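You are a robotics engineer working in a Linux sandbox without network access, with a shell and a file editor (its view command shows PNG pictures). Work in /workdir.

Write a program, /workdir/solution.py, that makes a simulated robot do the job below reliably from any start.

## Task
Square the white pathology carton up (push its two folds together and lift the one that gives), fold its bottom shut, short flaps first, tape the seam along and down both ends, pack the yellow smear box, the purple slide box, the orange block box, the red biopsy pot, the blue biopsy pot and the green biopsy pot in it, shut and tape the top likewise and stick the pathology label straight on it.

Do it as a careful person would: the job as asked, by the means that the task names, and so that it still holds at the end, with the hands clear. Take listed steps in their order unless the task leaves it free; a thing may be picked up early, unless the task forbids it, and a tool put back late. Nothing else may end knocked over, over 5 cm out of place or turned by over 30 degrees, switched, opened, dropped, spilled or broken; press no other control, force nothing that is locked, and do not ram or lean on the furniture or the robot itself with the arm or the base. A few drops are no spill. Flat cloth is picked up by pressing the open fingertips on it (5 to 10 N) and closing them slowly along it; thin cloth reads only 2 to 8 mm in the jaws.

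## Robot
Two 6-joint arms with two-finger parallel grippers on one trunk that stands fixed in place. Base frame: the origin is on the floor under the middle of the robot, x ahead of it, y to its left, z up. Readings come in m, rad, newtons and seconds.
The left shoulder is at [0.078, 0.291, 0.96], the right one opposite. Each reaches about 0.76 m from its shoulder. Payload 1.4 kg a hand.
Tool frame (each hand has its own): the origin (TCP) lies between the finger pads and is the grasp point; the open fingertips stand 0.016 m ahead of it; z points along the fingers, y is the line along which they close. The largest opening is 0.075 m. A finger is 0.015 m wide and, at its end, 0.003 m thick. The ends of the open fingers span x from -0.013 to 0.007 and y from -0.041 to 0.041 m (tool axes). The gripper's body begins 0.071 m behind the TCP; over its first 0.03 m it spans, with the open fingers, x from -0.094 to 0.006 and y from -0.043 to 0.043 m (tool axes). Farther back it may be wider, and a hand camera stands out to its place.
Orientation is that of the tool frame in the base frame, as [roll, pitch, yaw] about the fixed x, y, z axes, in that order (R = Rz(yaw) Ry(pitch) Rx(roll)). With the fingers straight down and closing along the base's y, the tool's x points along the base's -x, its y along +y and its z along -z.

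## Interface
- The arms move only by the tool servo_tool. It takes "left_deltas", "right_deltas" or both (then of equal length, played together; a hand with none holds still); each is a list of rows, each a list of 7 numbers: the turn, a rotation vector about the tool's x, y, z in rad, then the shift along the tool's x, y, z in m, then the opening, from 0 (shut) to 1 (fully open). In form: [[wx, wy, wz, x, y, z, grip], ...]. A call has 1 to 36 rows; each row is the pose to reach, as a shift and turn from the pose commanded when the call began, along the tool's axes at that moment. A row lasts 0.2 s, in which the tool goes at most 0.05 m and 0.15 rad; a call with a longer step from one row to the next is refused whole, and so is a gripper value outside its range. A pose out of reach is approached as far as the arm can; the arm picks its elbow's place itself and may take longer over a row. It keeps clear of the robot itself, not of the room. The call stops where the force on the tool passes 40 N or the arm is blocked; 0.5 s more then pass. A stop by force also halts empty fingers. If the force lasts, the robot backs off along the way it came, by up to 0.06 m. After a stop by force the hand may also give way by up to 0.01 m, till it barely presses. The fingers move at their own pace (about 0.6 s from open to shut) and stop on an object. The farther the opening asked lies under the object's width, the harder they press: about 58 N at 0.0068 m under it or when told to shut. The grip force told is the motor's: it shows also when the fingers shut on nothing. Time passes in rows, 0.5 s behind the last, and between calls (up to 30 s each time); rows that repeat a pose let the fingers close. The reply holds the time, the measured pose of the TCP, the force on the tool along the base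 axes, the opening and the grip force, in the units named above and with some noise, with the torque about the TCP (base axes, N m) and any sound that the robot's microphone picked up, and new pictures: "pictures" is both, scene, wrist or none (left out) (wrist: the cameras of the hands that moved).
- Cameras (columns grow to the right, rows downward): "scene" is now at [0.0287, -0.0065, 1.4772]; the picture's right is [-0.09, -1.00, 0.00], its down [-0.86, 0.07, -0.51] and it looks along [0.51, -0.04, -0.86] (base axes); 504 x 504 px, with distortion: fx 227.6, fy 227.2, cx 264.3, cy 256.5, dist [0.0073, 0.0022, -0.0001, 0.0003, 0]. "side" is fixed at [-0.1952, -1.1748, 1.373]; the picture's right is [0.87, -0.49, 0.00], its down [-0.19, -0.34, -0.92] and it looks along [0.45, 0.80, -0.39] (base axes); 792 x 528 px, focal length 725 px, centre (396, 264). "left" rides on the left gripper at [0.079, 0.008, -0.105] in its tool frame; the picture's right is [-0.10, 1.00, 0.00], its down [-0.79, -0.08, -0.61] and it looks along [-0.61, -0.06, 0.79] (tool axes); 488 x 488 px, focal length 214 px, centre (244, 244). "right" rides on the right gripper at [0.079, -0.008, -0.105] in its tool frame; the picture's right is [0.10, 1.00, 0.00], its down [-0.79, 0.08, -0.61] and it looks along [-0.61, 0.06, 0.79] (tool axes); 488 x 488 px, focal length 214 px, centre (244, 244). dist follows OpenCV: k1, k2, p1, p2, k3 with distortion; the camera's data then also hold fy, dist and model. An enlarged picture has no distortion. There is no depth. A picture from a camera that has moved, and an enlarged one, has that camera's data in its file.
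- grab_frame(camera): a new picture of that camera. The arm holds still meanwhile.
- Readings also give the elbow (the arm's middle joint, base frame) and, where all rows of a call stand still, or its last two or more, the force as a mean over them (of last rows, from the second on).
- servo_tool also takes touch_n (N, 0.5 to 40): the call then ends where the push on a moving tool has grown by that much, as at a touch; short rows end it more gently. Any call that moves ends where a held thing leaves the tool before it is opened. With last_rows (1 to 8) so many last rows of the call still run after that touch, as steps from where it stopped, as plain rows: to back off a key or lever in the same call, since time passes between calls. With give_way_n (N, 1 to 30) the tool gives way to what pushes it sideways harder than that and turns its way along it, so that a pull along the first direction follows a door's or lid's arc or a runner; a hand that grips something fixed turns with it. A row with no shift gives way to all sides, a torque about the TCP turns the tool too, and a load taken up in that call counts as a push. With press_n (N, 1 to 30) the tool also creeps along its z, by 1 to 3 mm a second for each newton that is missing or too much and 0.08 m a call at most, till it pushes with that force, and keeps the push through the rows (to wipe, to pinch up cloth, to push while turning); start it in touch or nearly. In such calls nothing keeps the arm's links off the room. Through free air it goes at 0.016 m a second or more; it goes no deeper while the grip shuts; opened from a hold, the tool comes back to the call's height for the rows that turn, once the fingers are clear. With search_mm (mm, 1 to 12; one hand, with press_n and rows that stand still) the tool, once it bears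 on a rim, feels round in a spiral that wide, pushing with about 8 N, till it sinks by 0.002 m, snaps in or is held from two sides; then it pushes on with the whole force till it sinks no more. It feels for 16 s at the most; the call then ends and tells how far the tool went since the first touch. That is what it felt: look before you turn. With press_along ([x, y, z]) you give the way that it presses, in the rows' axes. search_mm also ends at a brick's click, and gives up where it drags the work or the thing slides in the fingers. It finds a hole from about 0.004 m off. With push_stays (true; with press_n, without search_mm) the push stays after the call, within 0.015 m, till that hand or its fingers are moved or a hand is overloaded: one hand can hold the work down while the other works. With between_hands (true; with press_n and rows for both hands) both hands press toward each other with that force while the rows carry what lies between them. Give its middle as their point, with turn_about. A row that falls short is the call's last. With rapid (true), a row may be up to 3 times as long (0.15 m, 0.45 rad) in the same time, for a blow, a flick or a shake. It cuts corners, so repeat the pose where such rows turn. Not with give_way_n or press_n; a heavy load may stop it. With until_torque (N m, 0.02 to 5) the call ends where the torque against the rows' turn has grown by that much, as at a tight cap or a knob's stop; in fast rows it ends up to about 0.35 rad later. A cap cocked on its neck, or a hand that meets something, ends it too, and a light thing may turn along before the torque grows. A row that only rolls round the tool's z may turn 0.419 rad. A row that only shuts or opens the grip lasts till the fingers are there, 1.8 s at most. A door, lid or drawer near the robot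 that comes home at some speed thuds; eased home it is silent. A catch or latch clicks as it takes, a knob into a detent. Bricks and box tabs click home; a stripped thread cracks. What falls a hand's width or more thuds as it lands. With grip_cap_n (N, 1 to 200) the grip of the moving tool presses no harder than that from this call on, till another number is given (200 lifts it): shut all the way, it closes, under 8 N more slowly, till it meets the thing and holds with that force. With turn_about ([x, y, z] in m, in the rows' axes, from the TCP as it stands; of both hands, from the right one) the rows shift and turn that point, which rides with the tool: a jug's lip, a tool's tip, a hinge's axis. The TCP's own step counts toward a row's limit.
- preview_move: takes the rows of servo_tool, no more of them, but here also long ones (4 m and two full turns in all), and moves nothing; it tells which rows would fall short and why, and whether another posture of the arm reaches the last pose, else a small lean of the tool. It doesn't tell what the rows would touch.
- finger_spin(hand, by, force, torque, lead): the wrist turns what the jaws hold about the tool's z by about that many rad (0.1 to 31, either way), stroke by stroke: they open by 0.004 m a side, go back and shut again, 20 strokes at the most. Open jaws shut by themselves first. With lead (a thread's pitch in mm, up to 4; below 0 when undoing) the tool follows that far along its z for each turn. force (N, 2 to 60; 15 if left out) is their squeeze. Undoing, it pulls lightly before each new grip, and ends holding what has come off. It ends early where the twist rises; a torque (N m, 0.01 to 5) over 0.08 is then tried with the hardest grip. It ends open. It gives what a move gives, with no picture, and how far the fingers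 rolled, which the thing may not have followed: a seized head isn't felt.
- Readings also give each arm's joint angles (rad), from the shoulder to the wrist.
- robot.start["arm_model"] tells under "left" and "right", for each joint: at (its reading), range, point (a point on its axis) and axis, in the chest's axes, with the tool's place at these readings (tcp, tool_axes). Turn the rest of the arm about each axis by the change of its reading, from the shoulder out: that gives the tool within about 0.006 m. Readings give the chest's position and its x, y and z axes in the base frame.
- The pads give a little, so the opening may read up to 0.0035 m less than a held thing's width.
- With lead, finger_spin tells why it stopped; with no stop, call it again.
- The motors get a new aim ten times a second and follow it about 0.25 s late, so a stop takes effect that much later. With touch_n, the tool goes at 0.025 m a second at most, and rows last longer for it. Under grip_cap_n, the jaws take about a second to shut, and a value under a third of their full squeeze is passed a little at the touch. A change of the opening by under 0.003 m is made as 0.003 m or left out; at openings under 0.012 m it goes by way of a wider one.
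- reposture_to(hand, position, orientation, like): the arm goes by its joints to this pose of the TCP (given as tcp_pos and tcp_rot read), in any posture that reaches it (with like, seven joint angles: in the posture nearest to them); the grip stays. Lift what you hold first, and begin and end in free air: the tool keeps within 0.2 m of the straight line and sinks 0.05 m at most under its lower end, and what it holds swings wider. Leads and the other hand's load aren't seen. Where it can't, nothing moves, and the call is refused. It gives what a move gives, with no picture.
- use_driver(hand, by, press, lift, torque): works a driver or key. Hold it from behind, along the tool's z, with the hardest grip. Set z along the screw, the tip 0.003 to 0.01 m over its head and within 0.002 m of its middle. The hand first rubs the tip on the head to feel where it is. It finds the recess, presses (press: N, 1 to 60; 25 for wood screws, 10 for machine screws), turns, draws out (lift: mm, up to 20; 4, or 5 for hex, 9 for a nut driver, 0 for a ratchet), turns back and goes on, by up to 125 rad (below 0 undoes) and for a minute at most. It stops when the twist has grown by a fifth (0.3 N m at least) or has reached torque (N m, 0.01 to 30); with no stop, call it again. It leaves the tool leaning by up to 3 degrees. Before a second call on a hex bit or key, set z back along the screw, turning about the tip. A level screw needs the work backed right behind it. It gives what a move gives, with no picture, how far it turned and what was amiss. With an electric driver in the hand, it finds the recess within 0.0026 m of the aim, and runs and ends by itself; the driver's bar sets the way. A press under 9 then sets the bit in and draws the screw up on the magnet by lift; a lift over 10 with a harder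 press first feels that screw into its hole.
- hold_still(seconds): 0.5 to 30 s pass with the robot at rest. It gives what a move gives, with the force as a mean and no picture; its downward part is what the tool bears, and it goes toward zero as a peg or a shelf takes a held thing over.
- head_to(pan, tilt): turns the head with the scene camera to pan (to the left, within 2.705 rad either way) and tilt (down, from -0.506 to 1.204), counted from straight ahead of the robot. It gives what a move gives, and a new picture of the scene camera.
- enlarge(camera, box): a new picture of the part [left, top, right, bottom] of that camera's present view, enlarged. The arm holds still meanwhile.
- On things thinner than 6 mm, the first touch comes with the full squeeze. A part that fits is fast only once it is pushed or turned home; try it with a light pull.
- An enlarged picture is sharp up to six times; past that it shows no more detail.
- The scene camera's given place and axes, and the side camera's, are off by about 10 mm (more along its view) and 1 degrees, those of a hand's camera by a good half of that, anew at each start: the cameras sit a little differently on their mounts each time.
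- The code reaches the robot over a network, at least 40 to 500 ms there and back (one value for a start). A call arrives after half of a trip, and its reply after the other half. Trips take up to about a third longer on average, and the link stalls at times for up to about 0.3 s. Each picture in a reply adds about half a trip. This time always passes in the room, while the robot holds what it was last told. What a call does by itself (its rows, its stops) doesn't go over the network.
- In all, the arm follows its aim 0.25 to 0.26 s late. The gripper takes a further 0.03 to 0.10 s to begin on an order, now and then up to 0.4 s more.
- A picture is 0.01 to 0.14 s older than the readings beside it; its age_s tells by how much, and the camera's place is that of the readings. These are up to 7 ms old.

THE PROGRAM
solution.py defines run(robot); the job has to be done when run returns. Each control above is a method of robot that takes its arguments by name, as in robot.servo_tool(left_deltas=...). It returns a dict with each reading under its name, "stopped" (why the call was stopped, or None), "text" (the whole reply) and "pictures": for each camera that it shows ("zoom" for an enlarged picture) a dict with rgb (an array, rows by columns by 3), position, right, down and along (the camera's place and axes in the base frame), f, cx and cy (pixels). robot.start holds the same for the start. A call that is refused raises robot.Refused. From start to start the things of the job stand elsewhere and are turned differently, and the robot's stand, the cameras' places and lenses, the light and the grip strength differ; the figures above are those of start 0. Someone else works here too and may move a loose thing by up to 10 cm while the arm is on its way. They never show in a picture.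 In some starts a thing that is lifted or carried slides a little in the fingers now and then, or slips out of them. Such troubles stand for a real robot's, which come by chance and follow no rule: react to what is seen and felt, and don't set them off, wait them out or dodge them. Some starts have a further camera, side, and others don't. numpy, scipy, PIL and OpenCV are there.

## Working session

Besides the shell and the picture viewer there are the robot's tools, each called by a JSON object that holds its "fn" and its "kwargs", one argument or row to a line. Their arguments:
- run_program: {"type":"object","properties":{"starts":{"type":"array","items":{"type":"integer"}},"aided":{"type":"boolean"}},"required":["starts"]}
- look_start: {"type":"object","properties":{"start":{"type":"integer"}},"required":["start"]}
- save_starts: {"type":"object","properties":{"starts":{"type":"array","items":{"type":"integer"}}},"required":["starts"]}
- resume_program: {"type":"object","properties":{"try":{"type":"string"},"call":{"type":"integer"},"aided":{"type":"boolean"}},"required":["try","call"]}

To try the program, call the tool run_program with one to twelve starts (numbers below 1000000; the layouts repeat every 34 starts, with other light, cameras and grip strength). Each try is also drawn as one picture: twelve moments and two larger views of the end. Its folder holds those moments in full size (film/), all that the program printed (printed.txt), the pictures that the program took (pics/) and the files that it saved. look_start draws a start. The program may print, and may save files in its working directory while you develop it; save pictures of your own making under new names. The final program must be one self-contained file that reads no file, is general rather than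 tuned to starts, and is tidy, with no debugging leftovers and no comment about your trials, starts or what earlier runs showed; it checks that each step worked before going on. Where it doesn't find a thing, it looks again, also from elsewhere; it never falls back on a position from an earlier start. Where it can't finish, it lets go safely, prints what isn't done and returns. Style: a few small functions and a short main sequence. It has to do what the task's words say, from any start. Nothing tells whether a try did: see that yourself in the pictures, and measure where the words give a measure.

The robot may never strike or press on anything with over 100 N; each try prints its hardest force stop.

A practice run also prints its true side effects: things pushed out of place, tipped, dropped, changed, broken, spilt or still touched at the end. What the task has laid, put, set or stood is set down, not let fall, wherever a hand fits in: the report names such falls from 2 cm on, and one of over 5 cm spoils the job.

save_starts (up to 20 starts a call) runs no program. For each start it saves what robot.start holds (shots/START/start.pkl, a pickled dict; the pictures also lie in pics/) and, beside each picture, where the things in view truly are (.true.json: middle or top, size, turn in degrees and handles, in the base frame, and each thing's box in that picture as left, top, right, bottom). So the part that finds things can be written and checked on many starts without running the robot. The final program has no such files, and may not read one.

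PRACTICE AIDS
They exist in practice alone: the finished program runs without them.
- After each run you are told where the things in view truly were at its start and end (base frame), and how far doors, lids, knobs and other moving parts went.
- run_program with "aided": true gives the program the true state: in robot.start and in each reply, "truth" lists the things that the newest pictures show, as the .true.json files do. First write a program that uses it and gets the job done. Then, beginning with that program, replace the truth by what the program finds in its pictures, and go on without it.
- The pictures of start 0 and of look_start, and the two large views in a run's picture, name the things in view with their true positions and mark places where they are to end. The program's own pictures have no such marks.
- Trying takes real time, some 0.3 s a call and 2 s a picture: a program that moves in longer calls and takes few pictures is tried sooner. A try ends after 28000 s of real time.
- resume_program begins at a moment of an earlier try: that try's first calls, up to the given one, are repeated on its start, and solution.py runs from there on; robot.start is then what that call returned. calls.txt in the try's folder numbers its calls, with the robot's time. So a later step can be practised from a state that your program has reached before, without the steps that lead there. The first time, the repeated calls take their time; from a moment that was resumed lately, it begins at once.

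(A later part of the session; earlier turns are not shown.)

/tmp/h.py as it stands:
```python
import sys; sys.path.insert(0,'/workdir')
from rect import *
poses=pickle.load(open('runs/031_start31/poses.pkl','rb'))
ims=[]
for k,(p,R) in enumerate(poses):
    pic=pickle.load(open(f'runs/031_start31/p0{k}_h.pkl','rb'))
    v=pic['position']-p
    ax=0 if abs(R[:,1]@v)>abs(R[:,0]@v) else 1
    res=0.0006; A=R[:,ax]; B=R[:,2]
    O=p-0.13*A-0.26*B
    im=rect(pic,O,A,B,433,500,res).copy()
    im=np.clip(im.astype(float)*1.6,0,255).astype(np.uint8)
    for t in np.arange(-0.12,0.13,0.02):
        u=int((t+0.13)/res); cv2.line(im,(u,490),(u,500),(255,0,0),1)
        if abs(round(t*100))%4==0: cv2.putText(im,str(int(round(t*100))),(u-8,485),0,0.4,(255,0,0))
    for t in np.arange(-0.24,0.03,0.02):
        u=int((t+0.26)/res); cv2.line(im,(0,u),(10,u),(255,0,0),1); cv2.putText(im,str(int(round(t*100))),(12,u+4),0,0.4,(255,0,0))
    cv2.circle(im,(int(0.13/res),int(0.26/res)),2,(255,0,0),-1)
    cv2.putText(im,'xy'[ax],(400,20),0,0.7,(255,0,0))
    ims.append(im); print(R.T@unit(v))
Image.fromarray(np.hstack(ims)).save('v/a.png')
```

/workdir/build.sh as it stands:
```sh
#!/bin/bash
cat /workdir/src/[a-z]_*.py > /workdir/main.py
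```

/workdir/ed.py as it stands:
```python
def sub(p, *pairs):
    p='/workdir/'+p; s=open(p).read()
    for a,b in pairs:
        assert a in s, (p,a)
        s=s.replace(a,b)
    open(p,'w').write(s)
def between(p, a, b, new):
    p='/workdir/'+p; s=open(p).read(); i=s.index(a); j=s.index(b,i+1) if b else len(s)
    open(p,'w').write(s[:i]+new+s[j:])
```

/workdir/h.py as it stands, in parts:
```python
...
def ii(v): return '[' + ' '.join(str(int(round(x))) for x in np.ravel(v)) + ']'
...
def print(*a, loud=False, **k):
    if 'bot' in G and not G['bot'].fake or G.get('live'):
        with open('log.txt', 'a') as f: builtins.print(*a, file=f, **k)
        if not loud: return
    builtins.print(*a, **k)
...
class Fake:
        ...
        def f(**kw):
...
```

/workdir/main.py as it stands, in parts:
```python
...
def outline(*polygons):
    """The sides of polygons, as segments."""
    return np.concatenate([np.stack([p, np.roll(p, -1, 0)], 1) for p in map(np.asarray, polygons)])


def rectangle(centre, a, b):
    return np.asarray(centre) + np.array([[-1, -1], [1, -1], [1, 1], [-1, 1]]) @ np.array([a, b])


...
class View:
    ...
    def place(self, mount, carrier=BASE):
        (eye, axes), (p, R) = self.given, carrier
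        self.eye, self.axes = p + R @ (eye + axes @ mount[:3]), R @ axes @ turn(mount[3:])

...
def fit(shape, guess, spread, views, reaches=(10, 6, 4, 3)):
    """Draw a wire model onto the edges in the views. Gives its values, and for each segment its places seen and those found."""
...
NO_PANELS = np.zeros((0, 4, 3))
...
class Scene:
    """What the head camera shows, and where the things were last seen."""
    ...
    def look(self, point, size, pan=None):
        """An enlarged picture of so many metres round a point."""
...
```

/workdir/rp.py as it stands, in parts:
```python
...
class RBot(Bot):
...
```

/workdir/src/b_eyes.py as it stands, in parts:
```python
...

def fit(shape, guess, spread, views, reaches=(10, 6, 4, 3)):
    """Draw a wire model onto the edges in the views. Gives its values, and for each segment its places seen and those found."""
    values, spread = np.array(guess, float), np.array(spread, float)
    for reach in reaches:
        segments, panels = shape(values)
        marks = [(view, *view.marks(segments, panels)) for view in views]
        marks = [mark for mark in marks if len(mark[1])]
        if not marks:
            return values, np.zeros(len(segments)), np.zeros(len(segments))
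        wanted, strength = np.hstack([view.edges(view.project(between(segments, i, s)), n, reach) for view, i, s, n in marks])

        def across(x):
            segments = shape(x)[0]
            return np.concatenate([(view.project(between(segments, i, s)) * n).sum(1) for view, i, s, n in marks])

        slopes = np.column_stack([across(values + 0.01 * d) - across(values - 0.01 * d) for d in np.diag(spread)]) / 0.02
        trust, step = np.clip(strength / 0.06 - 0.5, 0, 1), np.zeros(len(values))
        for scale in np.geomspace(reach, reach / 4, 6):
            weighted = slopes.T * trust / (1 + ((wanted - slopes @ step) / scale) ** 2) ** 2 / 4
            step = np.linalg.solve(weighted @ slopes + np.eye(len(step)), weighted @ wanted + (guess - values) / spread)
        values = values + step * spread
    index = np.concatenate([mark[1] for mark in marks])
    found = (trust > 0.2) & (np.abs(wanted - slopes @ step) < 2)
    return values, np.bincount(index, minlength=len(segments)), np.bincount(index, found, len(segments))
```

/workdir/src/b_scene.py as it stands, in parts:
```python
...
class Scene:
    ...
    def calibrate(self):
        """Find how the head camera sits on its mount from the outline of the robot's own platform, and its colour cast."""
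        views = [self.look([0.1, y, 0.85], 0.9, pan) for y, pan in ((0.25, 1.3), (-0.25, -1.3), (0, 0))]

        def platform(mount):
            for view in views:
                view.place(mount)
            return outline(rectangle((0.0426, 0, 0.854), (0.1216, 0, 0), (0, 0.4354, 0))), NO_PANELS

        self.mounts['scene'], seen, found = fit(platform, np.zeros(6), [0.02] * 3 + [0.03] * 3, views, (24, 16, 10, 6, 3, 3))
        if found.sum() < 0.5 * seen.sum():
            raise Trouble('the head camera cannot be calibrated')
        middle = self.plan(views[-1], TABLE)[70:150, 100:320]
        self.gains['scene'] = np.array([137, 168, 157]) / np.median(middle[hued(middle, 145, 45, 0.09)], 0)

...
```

```bash
cd /workdir && cat rp.py && sed -n 1,128p src/b_eyes.py && sed -n 165,196p src/b_scene.py && grep -n "calibrate\|survey" src/*.py
```

```text
"""replay vision on the pictures of a plain run"""
import sys, json, glob, os
from PIL import Image
import h
from h import *
class RBot(Bot):
    fake = False
    def __init__(s, run):
        Bot.__init__(s, Fake(pickle.load(open('/workdir/shots/0/start.pkl', 'rb'))))
        s.run = run; s.k = 0; s.stage = ''; s.pn = 0
        s.files = sorted(glob.glob(run + '/pics/*.png'), key=lambda f: int(os.path.basename(f).split('_')[0]))
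        for hh, side in ENDS:
            out = yawed(55 * side); a = s.arm[hh]; a.q = a.wanted = a.posture(np.array([0.25, 0.57 * side, 1.0]), lean(out[:, 0], out[:, 1], 15))
    def park(s, *a): pass
    def pic(s, kind):
        for f in s.files:
            n, c = os.path.basename(f)[:-4].split('_')
            if int(n) > s.k and c == kind:
                s.k = int(n); d = {k: np.array(v) if isinstance(v, list) else v for k, v in json.load(open(f[:-4] + '.json')).items()}; d['rgb'] = np.array(Image.open(f).convert('RGB')); return d
    def call(s, name, **kw):
        kind = {'head_to': 'scene', 'enlarge': 'zoom'}.get(name) or kw['camera']
        return {'pictures': {kind: s.pic(kind)}}
shown = []
def dev(tag, *x):
    if tag == 'fit':
        name, view, wire, values, seen, found = x
        builtins.print('fit', bot.k, name, f'{found.sum() / (seen.sum() + 1e-9):.2f}/{seen.sum():.0f}', ii(values * np.r_[1000, 1000, np.ones(len(values) - 2)])); shown.append(draw(view, wire(values)))
m.dev = dev
def load(run):
    global bot
    bot = RBot(run); scene = Scene(bot); scene.calibrate(); scene.survey(); shown.clear(); return bot, scene
def sheet(out='v/a.png', cols=3, scale=0.8):
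    import tools_m
    for k, im in enumerate(shown): Image.fromarray(im).save(f'/tmp/s{k}.png')
    tools_m.mont([f'/tmp/s{k}.png' for k in range(len(shown))], out, cols, scale)


# ---------------------------------------------------------------- pictures

BASE = np.zeros(3), np.eye(3)


def outline(*polygons):
    """The sides of polygons, as segments."""
    return np.concatenate([np.stack([p, np.roll(p, -1, 0)], 1) for p in map(np.asarray, polygons)])


def rectangle(centre, a, b):
    return np.asarray(centre) + np.array([[-1, -1], [1, -1], [1, 1], [-1, 1]]) @ np.array([a, b])


def circle(centre, radius, axes=np.eye(3), count=24):
    angles = np.arange(count) * 360 / count
    return centre + radius * np.column_stack([cosd(angles), sind(angles)]) @ axes.T[:2]


class View:
    """A picture and its camera. mount is the camera's own shift and turn; blind holds the spheres that cover the arms."""

    def __init__(self, picture, mount, blind=beads(), carrier=BASE):
        p, R = carrier
        self.given = R.T @ (picture['position'] - p), R.T @ np.column_stack([picture[k] for k in ('right', 'down', 'along')])
        self.focal = np.array([picture['f'], picture.get('fy', picture['f'])])
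        self.centre = np.array([picture['cx'], picture['cy']]) - 0.5
        self.rgb, self.blind = picture['rgb'].astype(np.float32), blind
        self.tone = cv2.GaussianBlur(np.log(self.rgb + 15), (0, 0), 0.8)
        self.place(mount, carrier)

    def place(self, mount, carrier=BASE):
        (eye, axes), (p, R) = self.given, carrier
        self.eye, self.axes = p + R @ (eye + axes @ mount[:3]), R @ axes @ turn(mount[3:])

    def project(self, points):
        local = (points - self.eye) @ self.axes
        return self.centre + self.focal * local[..., :2] / local[..., 2:]

    def on_level(self, pixels, z):
        rays = np.concatenate([(pixels - self.centre) / self.focal, np.ones(np.shape(pixels)[:-1] + (1,))], -1) @ self.axes.T
        return self.eye + rays * (z - self.eye[2]) / rays[..., 2:]

    def pixel_size(self, point):
        return (point - self.eye) @ self.axes[:, 2] / self.focal[0]

    def sample(self, image, pixels, border=cv2.BORDER_REPLICATE):
        flat = pixels.reshape(len(pixels), -1, 2).astype(np.float32)
        return cv2.remap(image, flat, None, cv2.INTER_LINEAR, borderMode=border).reshape(pixels.shape[:-1] + image.shape[2:])

    def shows(self, points, panels=np.zeros((0, 4, 3))):
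        """Which points lie in the picture, and behind neither an arm nor one of these parallelograms."""
        pixels, rays = self.project(points), points - self.eye
        seen = ((pixels > 3) & (pixels < np.array(self.rgb.shape[1::-1]) - 4)).all(-1) & (rays @ self.axes[:, 2] > 0.03)
        far, spheres = np.linalg.norm(rays, axis=1)[:, None], self.blind[:, :3] - self.eye
        along = rays @ spheres.T / far
        seen &= ~(((spheres ** 2).sum(1) - along ** 2 < self.blind[:, 3] ** 2) & (along > 0.04) & (along < far + self.blind[:, 3])).any(1)
        for corner, a, _, b in panels:
            basis = np.linalg.inv(np.column_stack([a - corner, b - corner, unit(np.cross(a - corner, b - corner))]))
            start, step = basis @ (self.eye - corner), rays @ basis.T
            t = -start[2] / step[:, 2]
            hit = start[:2] + t[:, None] * step[:, :2]
            seen &= ~((t > 0) & (t < 1 - 0.004 / far[:, 0]) & ((hit > -0.01) & (hit < 1.01)).all(1))
        return seen

    def marks(self, segments, panels):
        """Visible places on the segments: their segment, how far along it they lie, and the normal in the picture."""
        ends = self.project(segments)
        runs = ends[:, 1] - ends[:, 0]
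        lengths = np.linalg.norm(runs, axis=1) + 1e-9
        counts = np.ceil(lengths.clip(0, 900) / 9).astype(int)
        index = np.repeat(np.arange(len(segments)), counts)
        share = np.concatenate([(np.arange(n) + 0.5) / n for n in counts])[:, None]
        seen = self.shows(between(segments, index, share), panels)
        return index[seen], share[seen], (runs / lengths[:, None])[index[seen]] @ np.array([[0, 1], [-1, 0]])

    def edges(self, pixels, normals, reach):
        """For each place, how many pixels along its normal the best edge lies, and how strong that is."""
        steps = np.arange(-reach - 2, reach + 3)
        across = pixels[:, None] + steps[:, None] * normals[:, None]
        profile = np.mean([self.sample(self.tone, across + k * normals[:, None, ::-1] * [1, -1]) for k in (-2, 0, 2)], 0)
        slope = np.linalg.norm(profile[:, 2:] - profile[:, :-2], axis=-1)
        before, here, after = slope[:, :-2], slope[:, 1:-1], slope[:, 2:]
        best = ((here >= before) * (here >= after) * np.sqrt(here) * np.exp(-(steps[2:-2] / reach) ** 2)).argmax(1)
        before, here, after = (a[np.arange(len(best)), best] for a in (before, here, after))
        peak = (here >= before) & (here >= after)
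        return best - reach + peak * 0.5 * (after - before) / (np.abs(2 * here - before - after) + 1e-6), here * peak

    def support(self, segments, panels):
        """How many places on a wire model lie on clear edges, less a share of those that do not; places that coincide count once."""
        index, share, normals = self.marks(segments, panels)
        if not len(index):
            return 0
        pixels = self.project(between(segments, index, share))
        apart = pixels[:, None] - pixels
        crowd = ((np.abs((apart * normals).sum(-1)) < 3) * np.clip(1 - np.linalg.norm(apart, axis=-1) / 9, 0, 1)).sum(1)
        return (np.clip(self.edges(pixels, normals, 2)[1] / 0.15, 0, 2) - 0.6) @ (1 / crowd)

    def search(self, shape, guess, span, swing):
        """The place (x, y, angle, ...) within span and swing of the guess where most of a wire model lies on edges."""
        step = max(0.004, span / 24)
        blur = step / max(self.pixel_size(np.r_[guess[:2], 0.8]), 2e-4)
        dx, dy = (cv2.Sobel(self.tone, -1, *order) / 4 for order in ((1, 0), (0, 1)))
        maps = [np.clip(np.linalg.norm(dx * cosd(a) + dy * sind(a), axis=-1) / 0.08 - 0.4, 0, 1) *
                (np.linalg.norm(dx * cosd(a) + dy * sind(a), axis=-1) > 1.8 * np.linalg.norm(dx * sind(a) - dy * cosd(a), axis=-1))
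                for a in range(0, 180, 15)]
        maps = np.array([cv2.GaussianBlur(cv2.dilate(cv2.medianBlur(m.astype(np.float32), 3), np.ones((1 + int(blur),) * 2)), (0, 0), blur / 2) for m in maps])
        maps[:, [0, -1]] = maps[:, :, [0, -1]] = 0
        line = np.arange(-span, span + step / 2, step)
        shifts = np.stack(np.meshgrid(line, line, [0]), -1).reshape(-1, 1, 3)
        found = []
        for angle in guess[2] + np.arange(-swing, swing + 1, 3):
            values = np.r_[guess[:2], angle, guess[3:]]
            segments, panels = shape(values)
            index, share, normals = self.marks(segments, panels)
            pixels = np.clip(self.project(between(segments, index, share) + shifts).round().astype(int), 0, np.array(maps.shape[:0:-1]) - 1)
            scores = maps[np.round(bearing(normals.T) / 15).astype(int) % 12, pixels[..., 1], pixels[..., 0]].sum(1) / (len(index) + 20)
            values[:2] += shifts[scores.argmax(), 0, :2]
            found.append((scores.max(), values))
        return max(found, key=lambda pair: pair[0])[1]


def between(segments, index, share):
    return segments[index, 0] * (1 - share) + segments[index, 1] * share


    """What the head camera shows, and where the things were last seen."""
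    CELL = 0.004
    GRID = np.stack(np.meshgrid(np.arange(0.1, 1.0, CELL), np.arange(-0.85, 0.85, CELL), [0], indexing='ij'), -1)[:, :, 0]

    def __init__(self, bot):
        self.bot = bot
        self.mounts, self.gains = ({camera: np.full(size, value) for camera in ('scene', *HANDS)} for size, value in ((6, 0.0), (3, 1.0)))
        self.box = self.gun = self.label = self.rest = self.hold = self.slant = None
        self.items, self.gape, self.pried, self.taped, self.deep = {}, 0, False, False, UPTURNED - TABLE
        self.sizes = {name: size for name, (_, size) in ITEMS.items()}

    def view(self, picture, camera='scene', carrier=BASE):
        blind = [np.column_stack(arm.body(arm.q)) + [0, 0, 0, 0.004 if h == camera else 0.01] for h, arm in self.bot.arm.items()]
        for spheres in blind:
            spheres[-6:, 3] = 0.035
        return View(dict(picture, rgb=picture['rgb'] * self.gains[camera]), self.mounts[camera], np.vstack(blind), carrier)

    def hand_view(self, h):
        arm = self.bot.arm[h]
        view = self.view(self.bot.call('grab_frame', camera=h)['pictures'][h], h, arm.reading)
        view.place(self.mounts[h], (arm.pos, arm.rot))
        return view

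    def look(self, point, size, pan=None):
        """An enlarged picture of so many metres round a point."""
        way = np.asarray(point) - [0, 0, 1.48]
        tilt = min(1.2, np.arctan2(-way[2], np.hypot(*way[:2]) - 0.03))
        whole = self.view(self.bot.call('head_to', pan=float(np.radians(bearing(way)) if pan is None else pan), tilt=float(tilt))['pictures']['scene'])
        half = min(size / 2 / whole.pixel_size(point), len(whole.rgb) / 2 - 1)
        middle = np.clip(whole.project(np.array(point)), half, len(whole.rgb) - half)
        box = np.r_[middle - half, middle + half].astype(int).tolist()
        return self.view(self.bot.call('enlarge', camera='scene', box=box)['pictures']['zoom'])
src/b_scene.py:232:    def calibrate(self):
src/b_scene.py:243:            raise Trouble('the head camera cannot be calibrated')
src/b_scene.py:271:    def calibrate_hand(self, h):
src/b_scene.py:294:            raise Trouble(f'the {h} arm cannot be calibrated')
src/b_scene.py:617:    def survey(self):
src/y_job.py:5:def survey(bot, scene):
src/y_job.py:7:    scene.calibrate()
src/y_job.py:8:    scene.survey()
src/y_job.py:11:def calibrate(bot, scene, h):
src/y_job.py:12:    scene.calibrate_hand(h)
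src/y_job.py:18:JOB = {'finding the things': [(survey,), (calibrate, 'left'), (calibrate, 'right')],
src/z_main.py:3:NAMES = 'survey calL calR square stand shorts gunturn longs tape tipover stand2 yellow purple orange red swap blue green shorts2 longs2 tape2 turn gunback stick rub'.split()
```

```bash
cd /workdir && cat > t41.py <<'E'
import rp, sys, glob, time
from rp import *
runs=[r for n in (124,127,128,133) for r in sorted(glob.glob(f'runs/{n}_start*'))]
W=outline(rectangle((0.0426, 0, 0.854), (0.1216, 0, 0), (0, 0.4354, 0))), NO_PANELS
for run in runs:
    rp.bot = bot = RBot(run); scene = Scene(bot)
    views = [scene.look([0.1, y, 0.85], 0.9, pan) for y, pan in ((0.25, 1.3), (-0.25, -1.3), (0, 0))]
    def platform(mount):
        for v in views: v.place(mount)
        return W
    mo,seen,found=fit(platform, np.zeros(6), [0.02] * 3 + [0.03] * 3, views, (24, 16, 10, 6, 3, 3))
    builtins.print(run[5:], ii(mo*1000), f'{found.sum()/seen.sum():.2f}', seen, found.astype(int))
E
python t41.py
```

```text
124_start1012 [-9 -3 10 2 -2 -1] 0.91 [  9 152  11 149] [  9 151  11 121]
124_start1013 [-3 12 17 -2 2 -2] 0.93 [ 10 156  10 152] [ 10 156  10 128]
124_start1014 [-9 -2 10 8 -24 -2] 0.92 [  9 151  14 151] [  9 150  14 127]
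124_start1015 [-3 -2 -15 -7 4 -4] 0.92 [ 10 150  11 148] [ 10 150  11 123]
124_start1016 [11 3 -7 -5 30 -14] 0.92 [ 19 149   8 149] [ 19 146   8 125]
124_start1017 [6 7 6 -13 13 -17] 0.94 [ 12 154   9 151] [ 12 154   9 130]
124_start1018 [3 -3 -5 3 -6 -3] 0.94 [ 10 151  10 147] [ 10 151  10 128]
124_start1019 [3 12 2 2 -1 1] 0.92 [ 10 152   9 152] [ 10 152   9 125]
124_start1020 [6 -3 19 -10 1 10] 0.92 [ 11 155  10 152] [ 11 155  10 125]
124_start1021 [-1 7 -3 -2 -8 -23] 0.92 [ 10 152  11 149] [ 10 152  11 122]
124_start1022 [-4 -12 -3 -6 -11 6] 0.93 [ 11 150  14 147] [ 11 150  14 125]
124_start1023 [-8 -5 9 9 -8 -22] 0.94 [  9 153  11 149] [  9 153  11 130]
127_start1024 [-4 7 -6 -5 17 -7] 0.92 [ 11 152  10 150] [ 11 152  10 125]
127_start1025 [-10 -1 -21 2 11 -21] 0.92 [ 11 147  11 148] [ 11 147  11 123]
127_start1026 [11 -5 -6 6 1 11] 0.92 [ 11 150  10 149] [ 11 149  10 123]
127_start1027 [-8 -2 -1 -12 7 -9] 0.92 [  9 150  10 147] [  9 150  10 123]
127_start1028 [-2 2 4 -4 -10 -5] 0.94 [ 10 154  11 150] [ 10 154  11 132]
127_start1029 [-3 16 -14 -9 10 10] 0.90 [ 10 152  11 150] [ 10 152  11 119]
127_start1030 [-2 2 18 1 7 8] 0.93 [ 10 156  11 152] [ 10 156  11 129]
127_start1031 [-5 -3 -21 -1 -11 -6] 0.92 [ 10 146  16 147] [ 10 146  16 120]
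127_start1032 [-7 5 6 -4 4 1] 0.93 [ 10 153  10 149] [ 10 153  10 127]
127_start1033 [-3 -15 -6 -2 5 4] 0.95 [ 11 147  11 147] [ 11 147  11 130]
127_start1034 [5 6 -10 7 -12 -14] 0.92 [ 10 150  10 149] [ 10 149  10 125]
127_start1035 [-5 -4 -1 0 -2 -5] 0.93 [ 10 150  10 150] [ 10 150  10 127]
128_start1036 [10 -9 -10 16 -5 -3] 0.93 [ 11 148  10 148] [ 11 148  10 126]
128_start1037 [1 9 1 -13 7 9] 0.91 [ 10 153  10 150] [ 10 152  10 121]
128_start1038 [-11 5 -1 11 -2 -8] 0.92 [  9 151  12 151] [  9 151  12 125]
128_start1039 [-12 -21 -31 13 6 0] 0.92 [ 11 144  16 146] [ 11 143  16 123]
128_start1040 [-1 -7 13 4 -12 -7] 0.91 [  9 152  11 150] [  9 152  11 122]
128_start1041 [-3 -8 -4 -2 16 13] 0.92 [ 11 150  11 147] [ 10 150  11 123]
128_start1042 [5 5 -13 9 3 3] 0.92 [ 11 150   9 148] [ 11 149   9 122]
128_start1043 [-12 -1 12 3 -6 5] 0.93 [  9 152  11 151] [  9 152  11 129]
128_start1044 [1 -2 -8 -4 3 -26] 0.91 [ 11 150  10 150] [ 11 150  10 122]
128_start1045 [-5 8 7 2 5 -18] 0.92 [ 10 154  10 152] [ 10 154  10 126]
128_start1046 [-5 -1 -5 21 18 -6] 0.92 [ 10 151  10 149] [ 10 150  10 124]
128_start1047 [1 -4 8 6 8 -2] 0.93 [ 11 154  11 150] [ 11 154  11 127]
133_start1048 [-5 -3 1 0 -1 7] 0.92 [ 10 150  10 150] [ 10 150  10 124]
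133_start1049 [-4 -1 7 2 -5 -9] 0.93 [ 10 153  10 151] [ 10 153  10 127]
133_start1050 [-14 -9 -3 -34 7 1] 0.90 [ 10 148  13 147] [ 10 146  12 118]
133_start1051 [6 -4 -2 -22 -4 -8] 0.91 [ 10 150   9 150] [ 10 150   9 122]
133_start1052 [9 7 13 4 -11 -4] 0.93 [ 10 154  10 152] [ 10 154  10 129]
133_start1053 [1 1 -4 0 10 15] 0.91 [ 10 152  10 149] [ 10 152  10 121]
133_start1054 [1 10 0 22 3 21] 0.94 [ 10 154  10 152] [ 10 154  10 133]
133_start1055 [0 -8 -4 -18 -7 7] 0.93 [ 11 149  13 149] [ 11 149  13 127]
133_start1056 [3 4 9 -14 16 -7] 0.91 [ 11 155   9 152] [ 11 155   9 124]
133_start1057 [2 1 -11 8 4 13] 0.92 [ 10 150  10 149] [ 10 150  10 125]
133_start1058 [56 48 21 44 -61 40] 0.68 [ 11 160  10 159] [  0 101   3 126]
133_start1059 [-5 8 2 4 0 7] 0.92 [  9 153  10 149] [  9 153  10 122]
```

View /tmp/m.png

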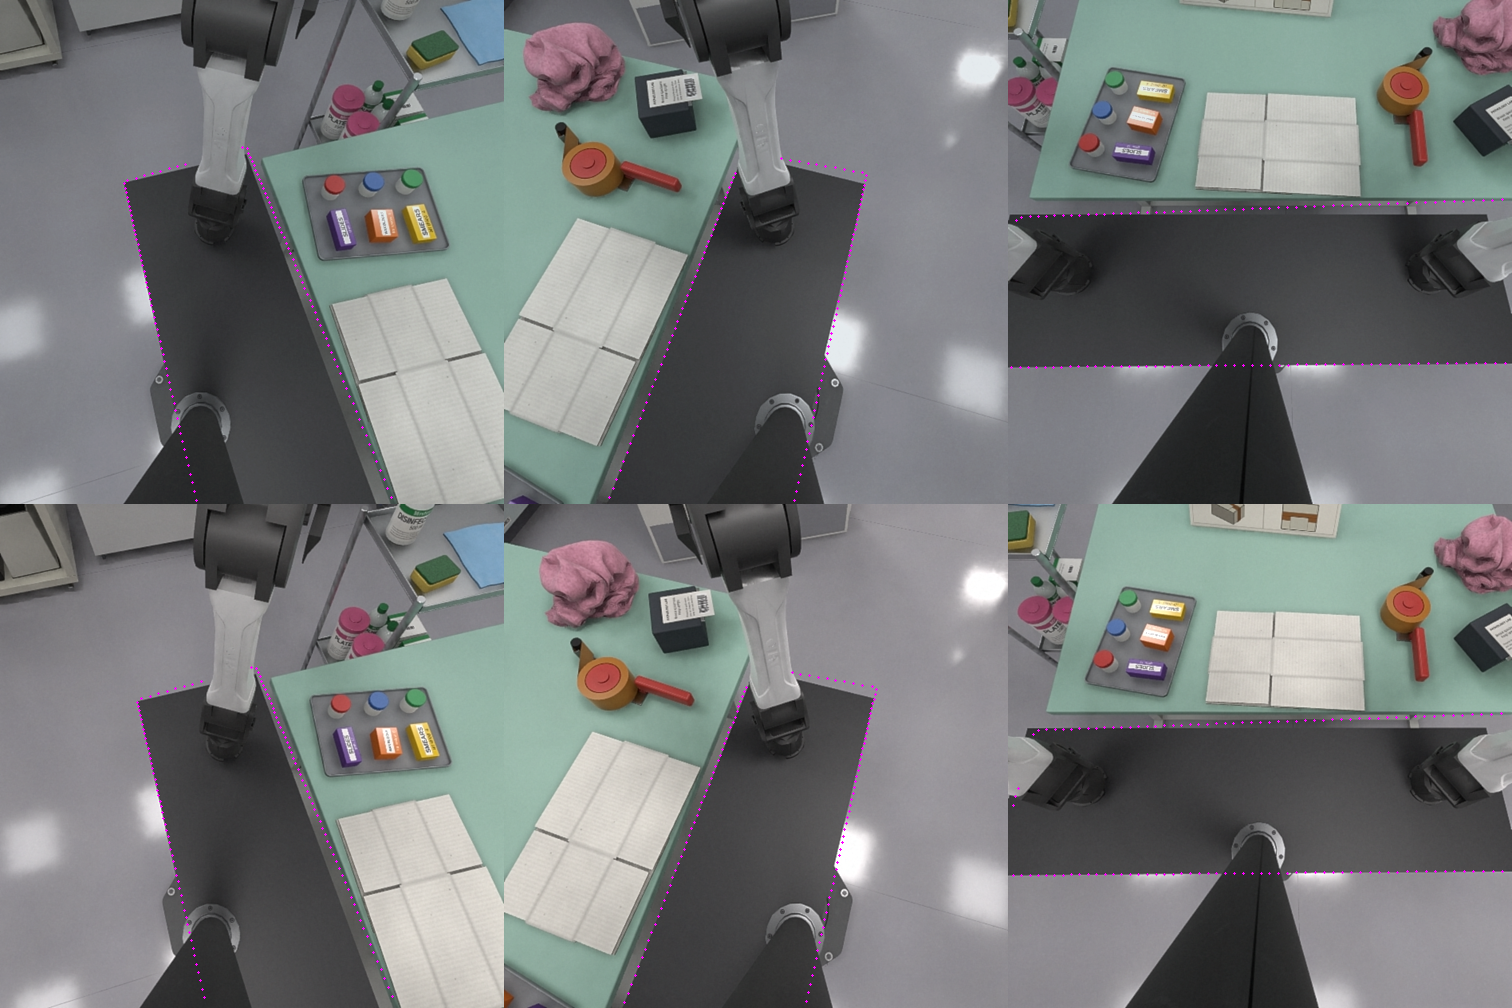

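```bash
cd /workdir && cat > t42.py <<'E'
import rp, sys, glob, time
from rp import *
runs=[r for n in (133,128,127) for r in sorted(glob.glob(f'runs/{n}_start*'))]
W=outline(rectangle((0.0426, 0, 0.854), (0.1216, 0, 0), (0, 0.4354, 0))), NO_PANELS
rng=np.random.default_rng(1)
G=[np.zeros(6)]+[np.r_[0,0,0,a,b,0] for a,b in ((0.03,0),(-0.03,0),(0,0.03),(0,-0.03),(0.03,0.03),(0.03,-0.03),(-0.03,0.03),(-0.03,-0.03))]
tot=0;need=[]
t0=time.time()
for run in runs:
    rp.bot = bot = RBot(run); scene = Scene(bot)
    views = [scene.look([0.1, y, 0.85], 0.9, pan) for y, pan in ((0.25, 1.3), (-0.25, -1.3), (0, 0))]
    off=np.zeros(6)
    def platform(mount):
        for v in views: v.place(mount+off)
        return W
    def solve():
        sh=[]
        for k,g in enumerate(G):
            mo,seen,found=fit(platform, g, [0.02] * 3 + [0.03] * 3, views, (24, 16, 10, 6, 3, 3))
            sh.append(round(found.sum()/seen.sum(),2))
            if sh[-1]>0.86: return mo,sh
        return None,sh
    true,sh=solve()
    if len(sh)>1: builtins.print(run, ii(true*1000), sh)
    for j in range(8):
        e=rng.normal(0,[0.01,0.01,0.016,0.018,0.018,0.018]); off=true-e
        mo,sh=solve(); tot+=1
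        if mo is None: builtins.print('FAIL',run,ii(e*1000),sh)
        else:
            err=np.abs(mo-e).max()
            if len(sh)>1 or err>0.003: builtins.print(run[5:],ii(e*1000),sh,ii((mo-e)*1000))
builtins.print(tot,time.time()-t0)
E
python t42.py
```

```text
133_start1050 [-1 0 -23 6 -12 16] [np.float64(0.92)] [-1 -2 1 -4 2 -1]
133_start1050 [-1 7 20 7 -16 -27] [np.float64(0.92)] [-1 -2 1 -3 1 0]
133_start1050 [18 -1 -11 3 -3 15] [np.float64(0.92)] [-2 -2 1 -3 2 -1]
133_start1050 [0 0 -11 8 -19 12] [np.float64(0.92)] [-1 -2 1 -3 2 -1]
133_start1050 [15 -15 -39 11 46 -18] [np.float64(0.92)] [0 -2 1 -3 0 0]
133_start1050 [-13 6 -13 -9 -6 10] [np.float64(0.92)] [-1 -2 1 -3 1 0]
133_start1050 [0 -11 -17 26 -1 -1] [np.float64(0.92)] [-1 -2 1 -4 1 0]
133_start1051 [5 2 -15 52 16 -21] [np.float64(0.91)] [1 -3 1 -5 -1 0]
133_start1052 [10 -27 1 -29 20 3] [np.float64(0.73), np.float64(0.93)] [1 3 0 4 -1 0]
133_start1052 [5 -11 29 36 -19 7] [np.float64(0.58), np.float64(0.93)] [0 1 0 1 0 0]
133_start1053 [-6 3 -39 56 -13 -13] [np.float64(0.92)] [0 -2 1 -4 0 0]
133_start1055 [5 16 -36 5 -20 11] [np.float64(0.93)] [-1 -2 1 -3 1 0]
runs/133_start1058 [8 11 2 4 17 -3] [np.float64(0.68), np.float64(0.91)]
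133_start1058 [-2 5 16 7 46 -2] [np.float64(0.69), np.float64(0.69), np.float64(0.68), np.float64(0.91)] [0 -1 0 -1 0 0]
133_start1058 [11 3 3 -7 10 -38] [np.float64(0.68), np.float64(0.91)] [0 1 0 1 0 0]
133_start1058 [2 0 -22 39 -25 -19] [np.float64(0.63), np.float64(0.91)] [-1 -1 0 -1 1 0]
128_start1038 [-35 -20 -9 5 -10 -16] [np.float64(0.85), np.float64(0.92)] [1 3 -1 4 -1 0]
128_start1040 [-1 -18 -6 -40 -5 -39] [np.float64(0.91)] [1 2 0 3 -1 0]
128_start1042 [14 -13 -16 -18 4 1] [np.float64(0.7), np.float64(0.91)] [-1 2 0 4 1 0]
128_start1042 [2 -8 7 25 -24 -4] [np.float64(0.66), np.float64(0.91)] [-1 1 0 2 1 0]
128_start1042 [2 -1 -3 32 23 15] [np.float64(0.69), np.float64(0.91)] [0 1 0 1 0 0]
128_start1042 [21 2 1 -39 13 -19] [np.float64(0.7), np.float64(0.91)] [-1 2 -1 4 1 0]
128_start1042 [-1 -16 -1 16 -25 32] [np.float64(0.66), np.float64(0.68), np.float64(0.49), np.float64(0.67), np.float64(0.65), np.float64(0.67), np.float64(0.91)] [0 2 0 3 0 0]
127_start1024 [-17 -16 35 -32 10 -15] [np.float64(0.92)] [1 2 -1 3 -1 0]
127_start1024 [-8 -20 -14 14 -25 11] [np.float64(0.68), np.float64(0.92)] [-1 1 0 2 2 0]
127_start1024 [-8 0 -4 21 45 -33] [np.float64(0.71), np.float64(0.72), np.float64(0.69), np.float64(0.7), np.float64(0.72), np.float64(0.92)] [0 0 0 1 -1 0]
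127_start1024 [9 -29 0 -20 36 3] [np.float64(0.71), np.float64(0.73), np.float64(0.72), np.float64(0.73), np.float64(0.51), np.float64(0.91)] [-1 3 -1 4 1 0]
127_start1026 [-19 -13 10 -13 10 22] [np.float64(0.91)] [3 3 0 4 -5 2]
127_start1026 [-2 8 -10 20 1 -1] [np.float64(0.91)] [0 -2 0 -4 0 0]
127_start1026 [0 -1 40 -29 3 22] [np.float64(0.91)] [1 2 -1 4 -2 1]
127_start1026 [-15 -24 14 14 13 -9] [np.float64(0.56), np.float64(0.91)] [4 4 -1 5 -5 2]
127_start1026 [2 -10 28 14 13 -35] [np.float64(0.63), np.float64(0.64), np.float64(0.52), np.float64(0.92)] [1 0 0 1 -1 0]
127_start1029 [19 -7 7 1 48 -34] [np.float64(0.47), np.float64(0.47), np.float64(0.43), np.float64(0.9)] [0 1 0 1 1 0]
127_start1029 [11 -13 -9 -2 57 -14] [np.float64(0.47), np.float64(0.47), np.float64(0.49), np.float64(0.9)] [0 1 0 2 0 0]
127_start1029 [7 -13 1 -44 -20 -6] [np.float64(0.9)] [-1 2 -1 4 2 0]
127_start1030 [-3 -18 2 18 12 -12] [np.float64(0.71), np.float64(0.93)] [0 1 0 1 0 0]
127_start1030 [-6 -12 10 26 -9 -31] [np.float64(0.59), np.float64(0.93)] [0 1 0 1 0 0]
127_start1030 [2 7 -44 2 39 15] [np.float64(0.71), np.float64(0.48), np.float64(0.68), np.float64(0.93)] [0 -1 0 -1 0 0]
127_start1032 [15 -5 -22 -6 50 4] [np.float64(0.57), np.float64(0.59), np.float64(0.58), np.float64(0.94)] [0 0 0 0 1 0]
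127_start1032 [-12 -14 -3 7 -2 10] [np.float64(0.74), np.float64(0.93)] [0 1 0 2 0 0]
127_start1035 [17 25 -8 17 25 23] [np.float64(0.93)] [0 -2 1 -3 1 0]
288 7.63562273979187
```

```bash
cd /workdir && grep -n "def grid" -A4 src/*.py && python - <<'E'
from ed import *
sub('src/b_eyes.py',
 ('def fit(shape, guess, spread, views, reaches=(10, 6, 4, 3)):','def fit(shape, guess, spread, views, reaches=(10, 6, 4, 3), nudge=0):'),
 ('values, spread = np.array(guess, float), np.array(spread, float)','values, spread = np.array(guess, float) + nudge, np.array(spread, float)'))
sub('src/b_scene.py',
 ('''        self.mounts['scene'], seen, found = fit(platform, np.zeros(6), [0.02] * 3 + [0.03] * 3, views, (24, 16, 10, 6, 3, 3))
        if found.sum() < 0.5 * seen.sum():
''','''        turns = np.linspace(-0.05, 0.05, 5)
        fits = [fit(platform, np.zeros(6), [0.02] * 3 + [0.03] * 3, views, (24, 16, 10, 6, 3, 3), np.r_[0, 0, 0, a, b, 0]) for a in turns for b in turns]
        self.mounts['scene'], seen, found = max(fits, key=lambda result: result[2].sum() / result[1].sum())
        if found.sum() < 0.78 * seen.sum():
'''))
E
./build.sh; cat > t43.py <<'E'
import rp, sys, glob, time
from rp import *
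runs=[r for n in (133,128,127,124) for r in sorted(glob.glob(f'runs/{n}_start*'))]
W=outline(rectangle((0.0426, 0, 0.854), (0.1216, 0, 0), (0, 0.4354, 0))), NO_PANELS
rng=np.random.default_rng(2)
worst=0
for run in runs:
    rp.bot = bot = RBot(run); scene = Scene(bot)
    t0=time.time(); scene.calibrate(); dt=time.time()-t0
    true=scene.mounts['scene'].copy()
    bot.k=0; scene=Scene(bot)
    views = [scene.look([0.1, y, 0.85], 0.9, pan) for y, pan in ((0.25, 1.3), (-0.25, -1.3), (0, 0))]
    off=np.zeros(6)
    def platform(mount):
        for v in views: v.place(mount+off)
        return W
    old=fit(platform, np.zeros(6), [0.02] * 3 + [0.03] * 3, views, (24, 16, 10, 6, 3, 3))[0]
    errs=[]
    for j in range(4):
        e=rng.normal(0,[0.012,0.012,0.018,0.02,0.02,0.02]); off=true-e
        turns = np.linspace(-0.05, 0.05, 5)
        fits = [fit(platform, np.zeros(6), [0.02] * 3 + [0.03] * 3, views, (24, 16, 10, 6, 3, 3), np.r_[0, 0, 0, a, b, 0]) for a in turns for b in turns]
        mo, seen, found = max(fits, key=lambda result: result[2].sum() / result[1].sum())
        errs.append((int(1000*np.abs(mo-e).max()), sum(int(f[2].sum()/f[1].sum()>0.87) for f in fits)))
    builtins.print(run[5:], f'{dt:.1f}s', np.round((true-old)*1000,1), errs)
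E
python t43.py
```

```text
src/a_motion.py:84:def grid(*lines):
src/a_motion.py-85-    return np.stack(np.meshgrid(*lines), -1).reshape(-1, len(lines))
src/a_motion.py-86-
src/a_motion.py-87-
src/a_motion.py-88-def beads(*segments):
133_start1048 0.5s [ 0. -0.  0. -0. -0.  0.] [(2, 18), (1, 24), (0, 22), (0, 19)]
133_start1049 0.5s [ 0.  0. -0.  0. -0. -0.] [(1, 15), (0, 21), (0, 23), (0, 18)]
133_start1050 0.4s [-0. -0.  0. -0.  0. -0.] [(1, 18), (3, 25), (2, 20), (1, 18)]
133_start1051 0.4s [ 0.  0.  0.  0. -0.  0.] [(0, 19), (1, 21), (2, 25), (0, 22)]
133_start1052 0.4s [-0.1 -0.   0.  -0.   0.1 -0. ] [(1, 14), (1, 9), (1, 8), (0, 6)]
133_start1053 0.4s [-0.  0. -0.  0.  0. -0.] [(1, 25), (0, 25), (1, 14), (0, 25)]
133_start1054 0.4s [ 0.1 -0.  -0.  -0.  -0.1  0. ] [(0, 18), (1, 19), (1, 21), (2, 19)]
133_start1055 0.4s [-0.  -0.   0.  -0.1  0.   0. ] [(1, 20), (2, 24), (0, 22), (1, 23)]
133_start1056 0.5s [ 0. -0.  0. -0. -0.  0.] [(1, 15), (1, 12), (1, 19), (0, 23)]
133_start1057 0.5s [ 0.  0. -0.  0.  0.  0.] [(2, 19), (1, 16), (1, 7), (0, 21)]
133_start1058 0.5s [-47.9 -38.  -18.8 -41.1  77.9 -43.1] [(1, 17), (1, 5), (1, 14), (2, 16)]
133_start1059 0.5s [-0.  0.  0.  0.  0. -0.] [(1, 19), (0, 18), (1, 17), (2, 15)]
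128_start1036 0.5s [ 0. -0.  0. -0. -0.  0.] [(2, 14), (1, 20), (0, 14), (1, 19)]
128_start1037 0.5s [-0.  0.  0.  0.  0. -0.] [(0, 23), (2, 18), (1, 23), (0, 14)]
128_start1038 0.4s [ 0. -0.  0. -0. -0. -0.] [(1, 21), (3, 18), (0, 15), (0, 20)]
128_start1039 0.5s [-0.  0. -0.  0.  0.  0.] [(0, 25), (0, 12), (1, 18), (1, 21)]
128_start1040 0.5s [ 0.  0. -0.  0. -0.  0.] [(1, 25), (0, 24), (0, 16), (0, 25)]
128_start1041 0.4s [ 0. -0.  0. -0. -0. -0.] [(2, 25), (0, 20), (1, 20), (4, 17)]
128_start1042 0.4s [0. 0. 0. 0. 0. 0.] [(1, 11), (2, 5), (2, 5), (0, 12)]
128_start1043 0.5s [-0.  0. -0.  0. -0. -0.] [(0, 20), (0, 25), (1, 14), (1, 23)]
128_start1044 0.4s [-0. -0.  0. -0.  0. -0.] [(1, 16), (1, 23), (0, 20), (1, 13)]
128_start1045 0.5s [-0. -0.  0. -0.  0. -0.] [(1, 20), (0, 23), (0, 19), (0, 21)]
128_start1046 0.5s [ 0.  0. -0.  0. -0.  0.] [(2, 16), (1, 25), (1, 25), (1, 20)]
128_start1047 0.5s [ 0. -0.  0. -0. -0.  0.] [(1, 21), (0, 16), (0, 24), (1, 13)]
127_start1024 0.5s [-0.   0.1 -0.1  0.1  0.  -0. ] [(2, 8), (0, 10), (2, 12), (1, 11)]
127_start1025 0.5s [-0. -0. -0. -0.  0. -0.] [(0, 11), (1, 19), (0, 11), (2, 17)]
127_start1026 0.5s [0. 0. 0. 0. 0. 0.] [(3, 8), (2, 11), (4, 18), (1, 15)]
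127_start1027 0.5s [ 0. -0.  0. -0. -0.  0.] [(0, 23), (0, 25), (0, 15), (3, 25)]
127_start1028 0.5s [ 0. -0.  0. -0. -0.  0.] [(0, 11), (0, 18), (2, 16), (1, 21)]
127_start1029 0.5s [-0.  0. -0.  0.  0.  0.] [(1, 20), (3, 16), (0, 18), (1, 21)]
127_start1030 0.4s [ 0.  0. -0.  0. -0.  0.] [(1, 3), (1, 12), (1, 16), (1, 15)]
127_start1031 0.4s [-0.  0.  0.  0.  0. -0.] [(0, 20), (1, 20), (0, 23), (0, 15)]
127_start1032 0.5s [-0. -0.  0. -0.  0. -0.] [(0, 5), (1, 3), (2, 12), (0, 12)]
127_start1033 0.4s [-0.1 -0.1 -0.  -0.2  0.1 -0. ] [(2, 21), (0, 20), (1, 20), (0, 17)]
127_start1034 0.4s [ 0.  0. -0.  0. -0.  0.] [(0, 25), (1, 17), (1, 25), (1, 16)]
127_start1035 0.5s [-0. -0.  0. -0.  0. -0.] [(0, 21), (1, 23), (1, 15), (1, 20)]
124_start1012 0.5s [ 0.  0. -0.  0. -0. -0.] [(2, 20), (1, 16), (5, 20), (1, 21)]
124_start1013 0.5s [-0. -0. -0.  0.  0. -0.] [(1, 22), (0, 23), (1, 17), (0, 20)]
124_start1014 0.5s [ 0.  0.  0. -0. -0.  0.] [(1, 16), (0, 17), (0, 22), (1, 12)]
124_start1015 0.5s [-0.  0. -0.  0.  0. -0.] [(2, 20), (2, 25), (0, 10), (2, 17)]
124_start1016 0.5s [ 0.  0. -0.  0. -0.  0.] [(1, 14), (1, 24), (2, 22), (0, 24)]
124_start1017 0.5s [ 0. -0.  0. -0. -0.  0.] [(0, 20), (1, 23), (1, 21), (0, 23)]
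124_start1018 0.5s [ 0.  0. -0.  0. -0.  0.] [(1, 9), (0, 12), (0, 16), (0, 5)]
124_start1019 0.5s [-0.  0. -0.  0.  0. -0.] [(1, 24), (1, 18), (0, 20), (1, 15)]
124_start1020 0.5s [ 0.  0. -0.  0. -0. -0.] [(1, 25), (0, 16), (1, 20), (1, 25)]
124_start1021 0.5s [ 0. -0. -0. -0. -0. -0.] [(0, 22), (1, 16), (1, 22), (0, 11)]
124_start1022 0.5s [-0.  0. -0.  0.  0. -0.] [(2, 20), (3, 23), (2, 15), (1, 11)]
124_start1023 0.5s [-0. -0. -0. -0. -0.  0.] [(0, 23), (0, 15), (2, 20), (1, 15)]
```

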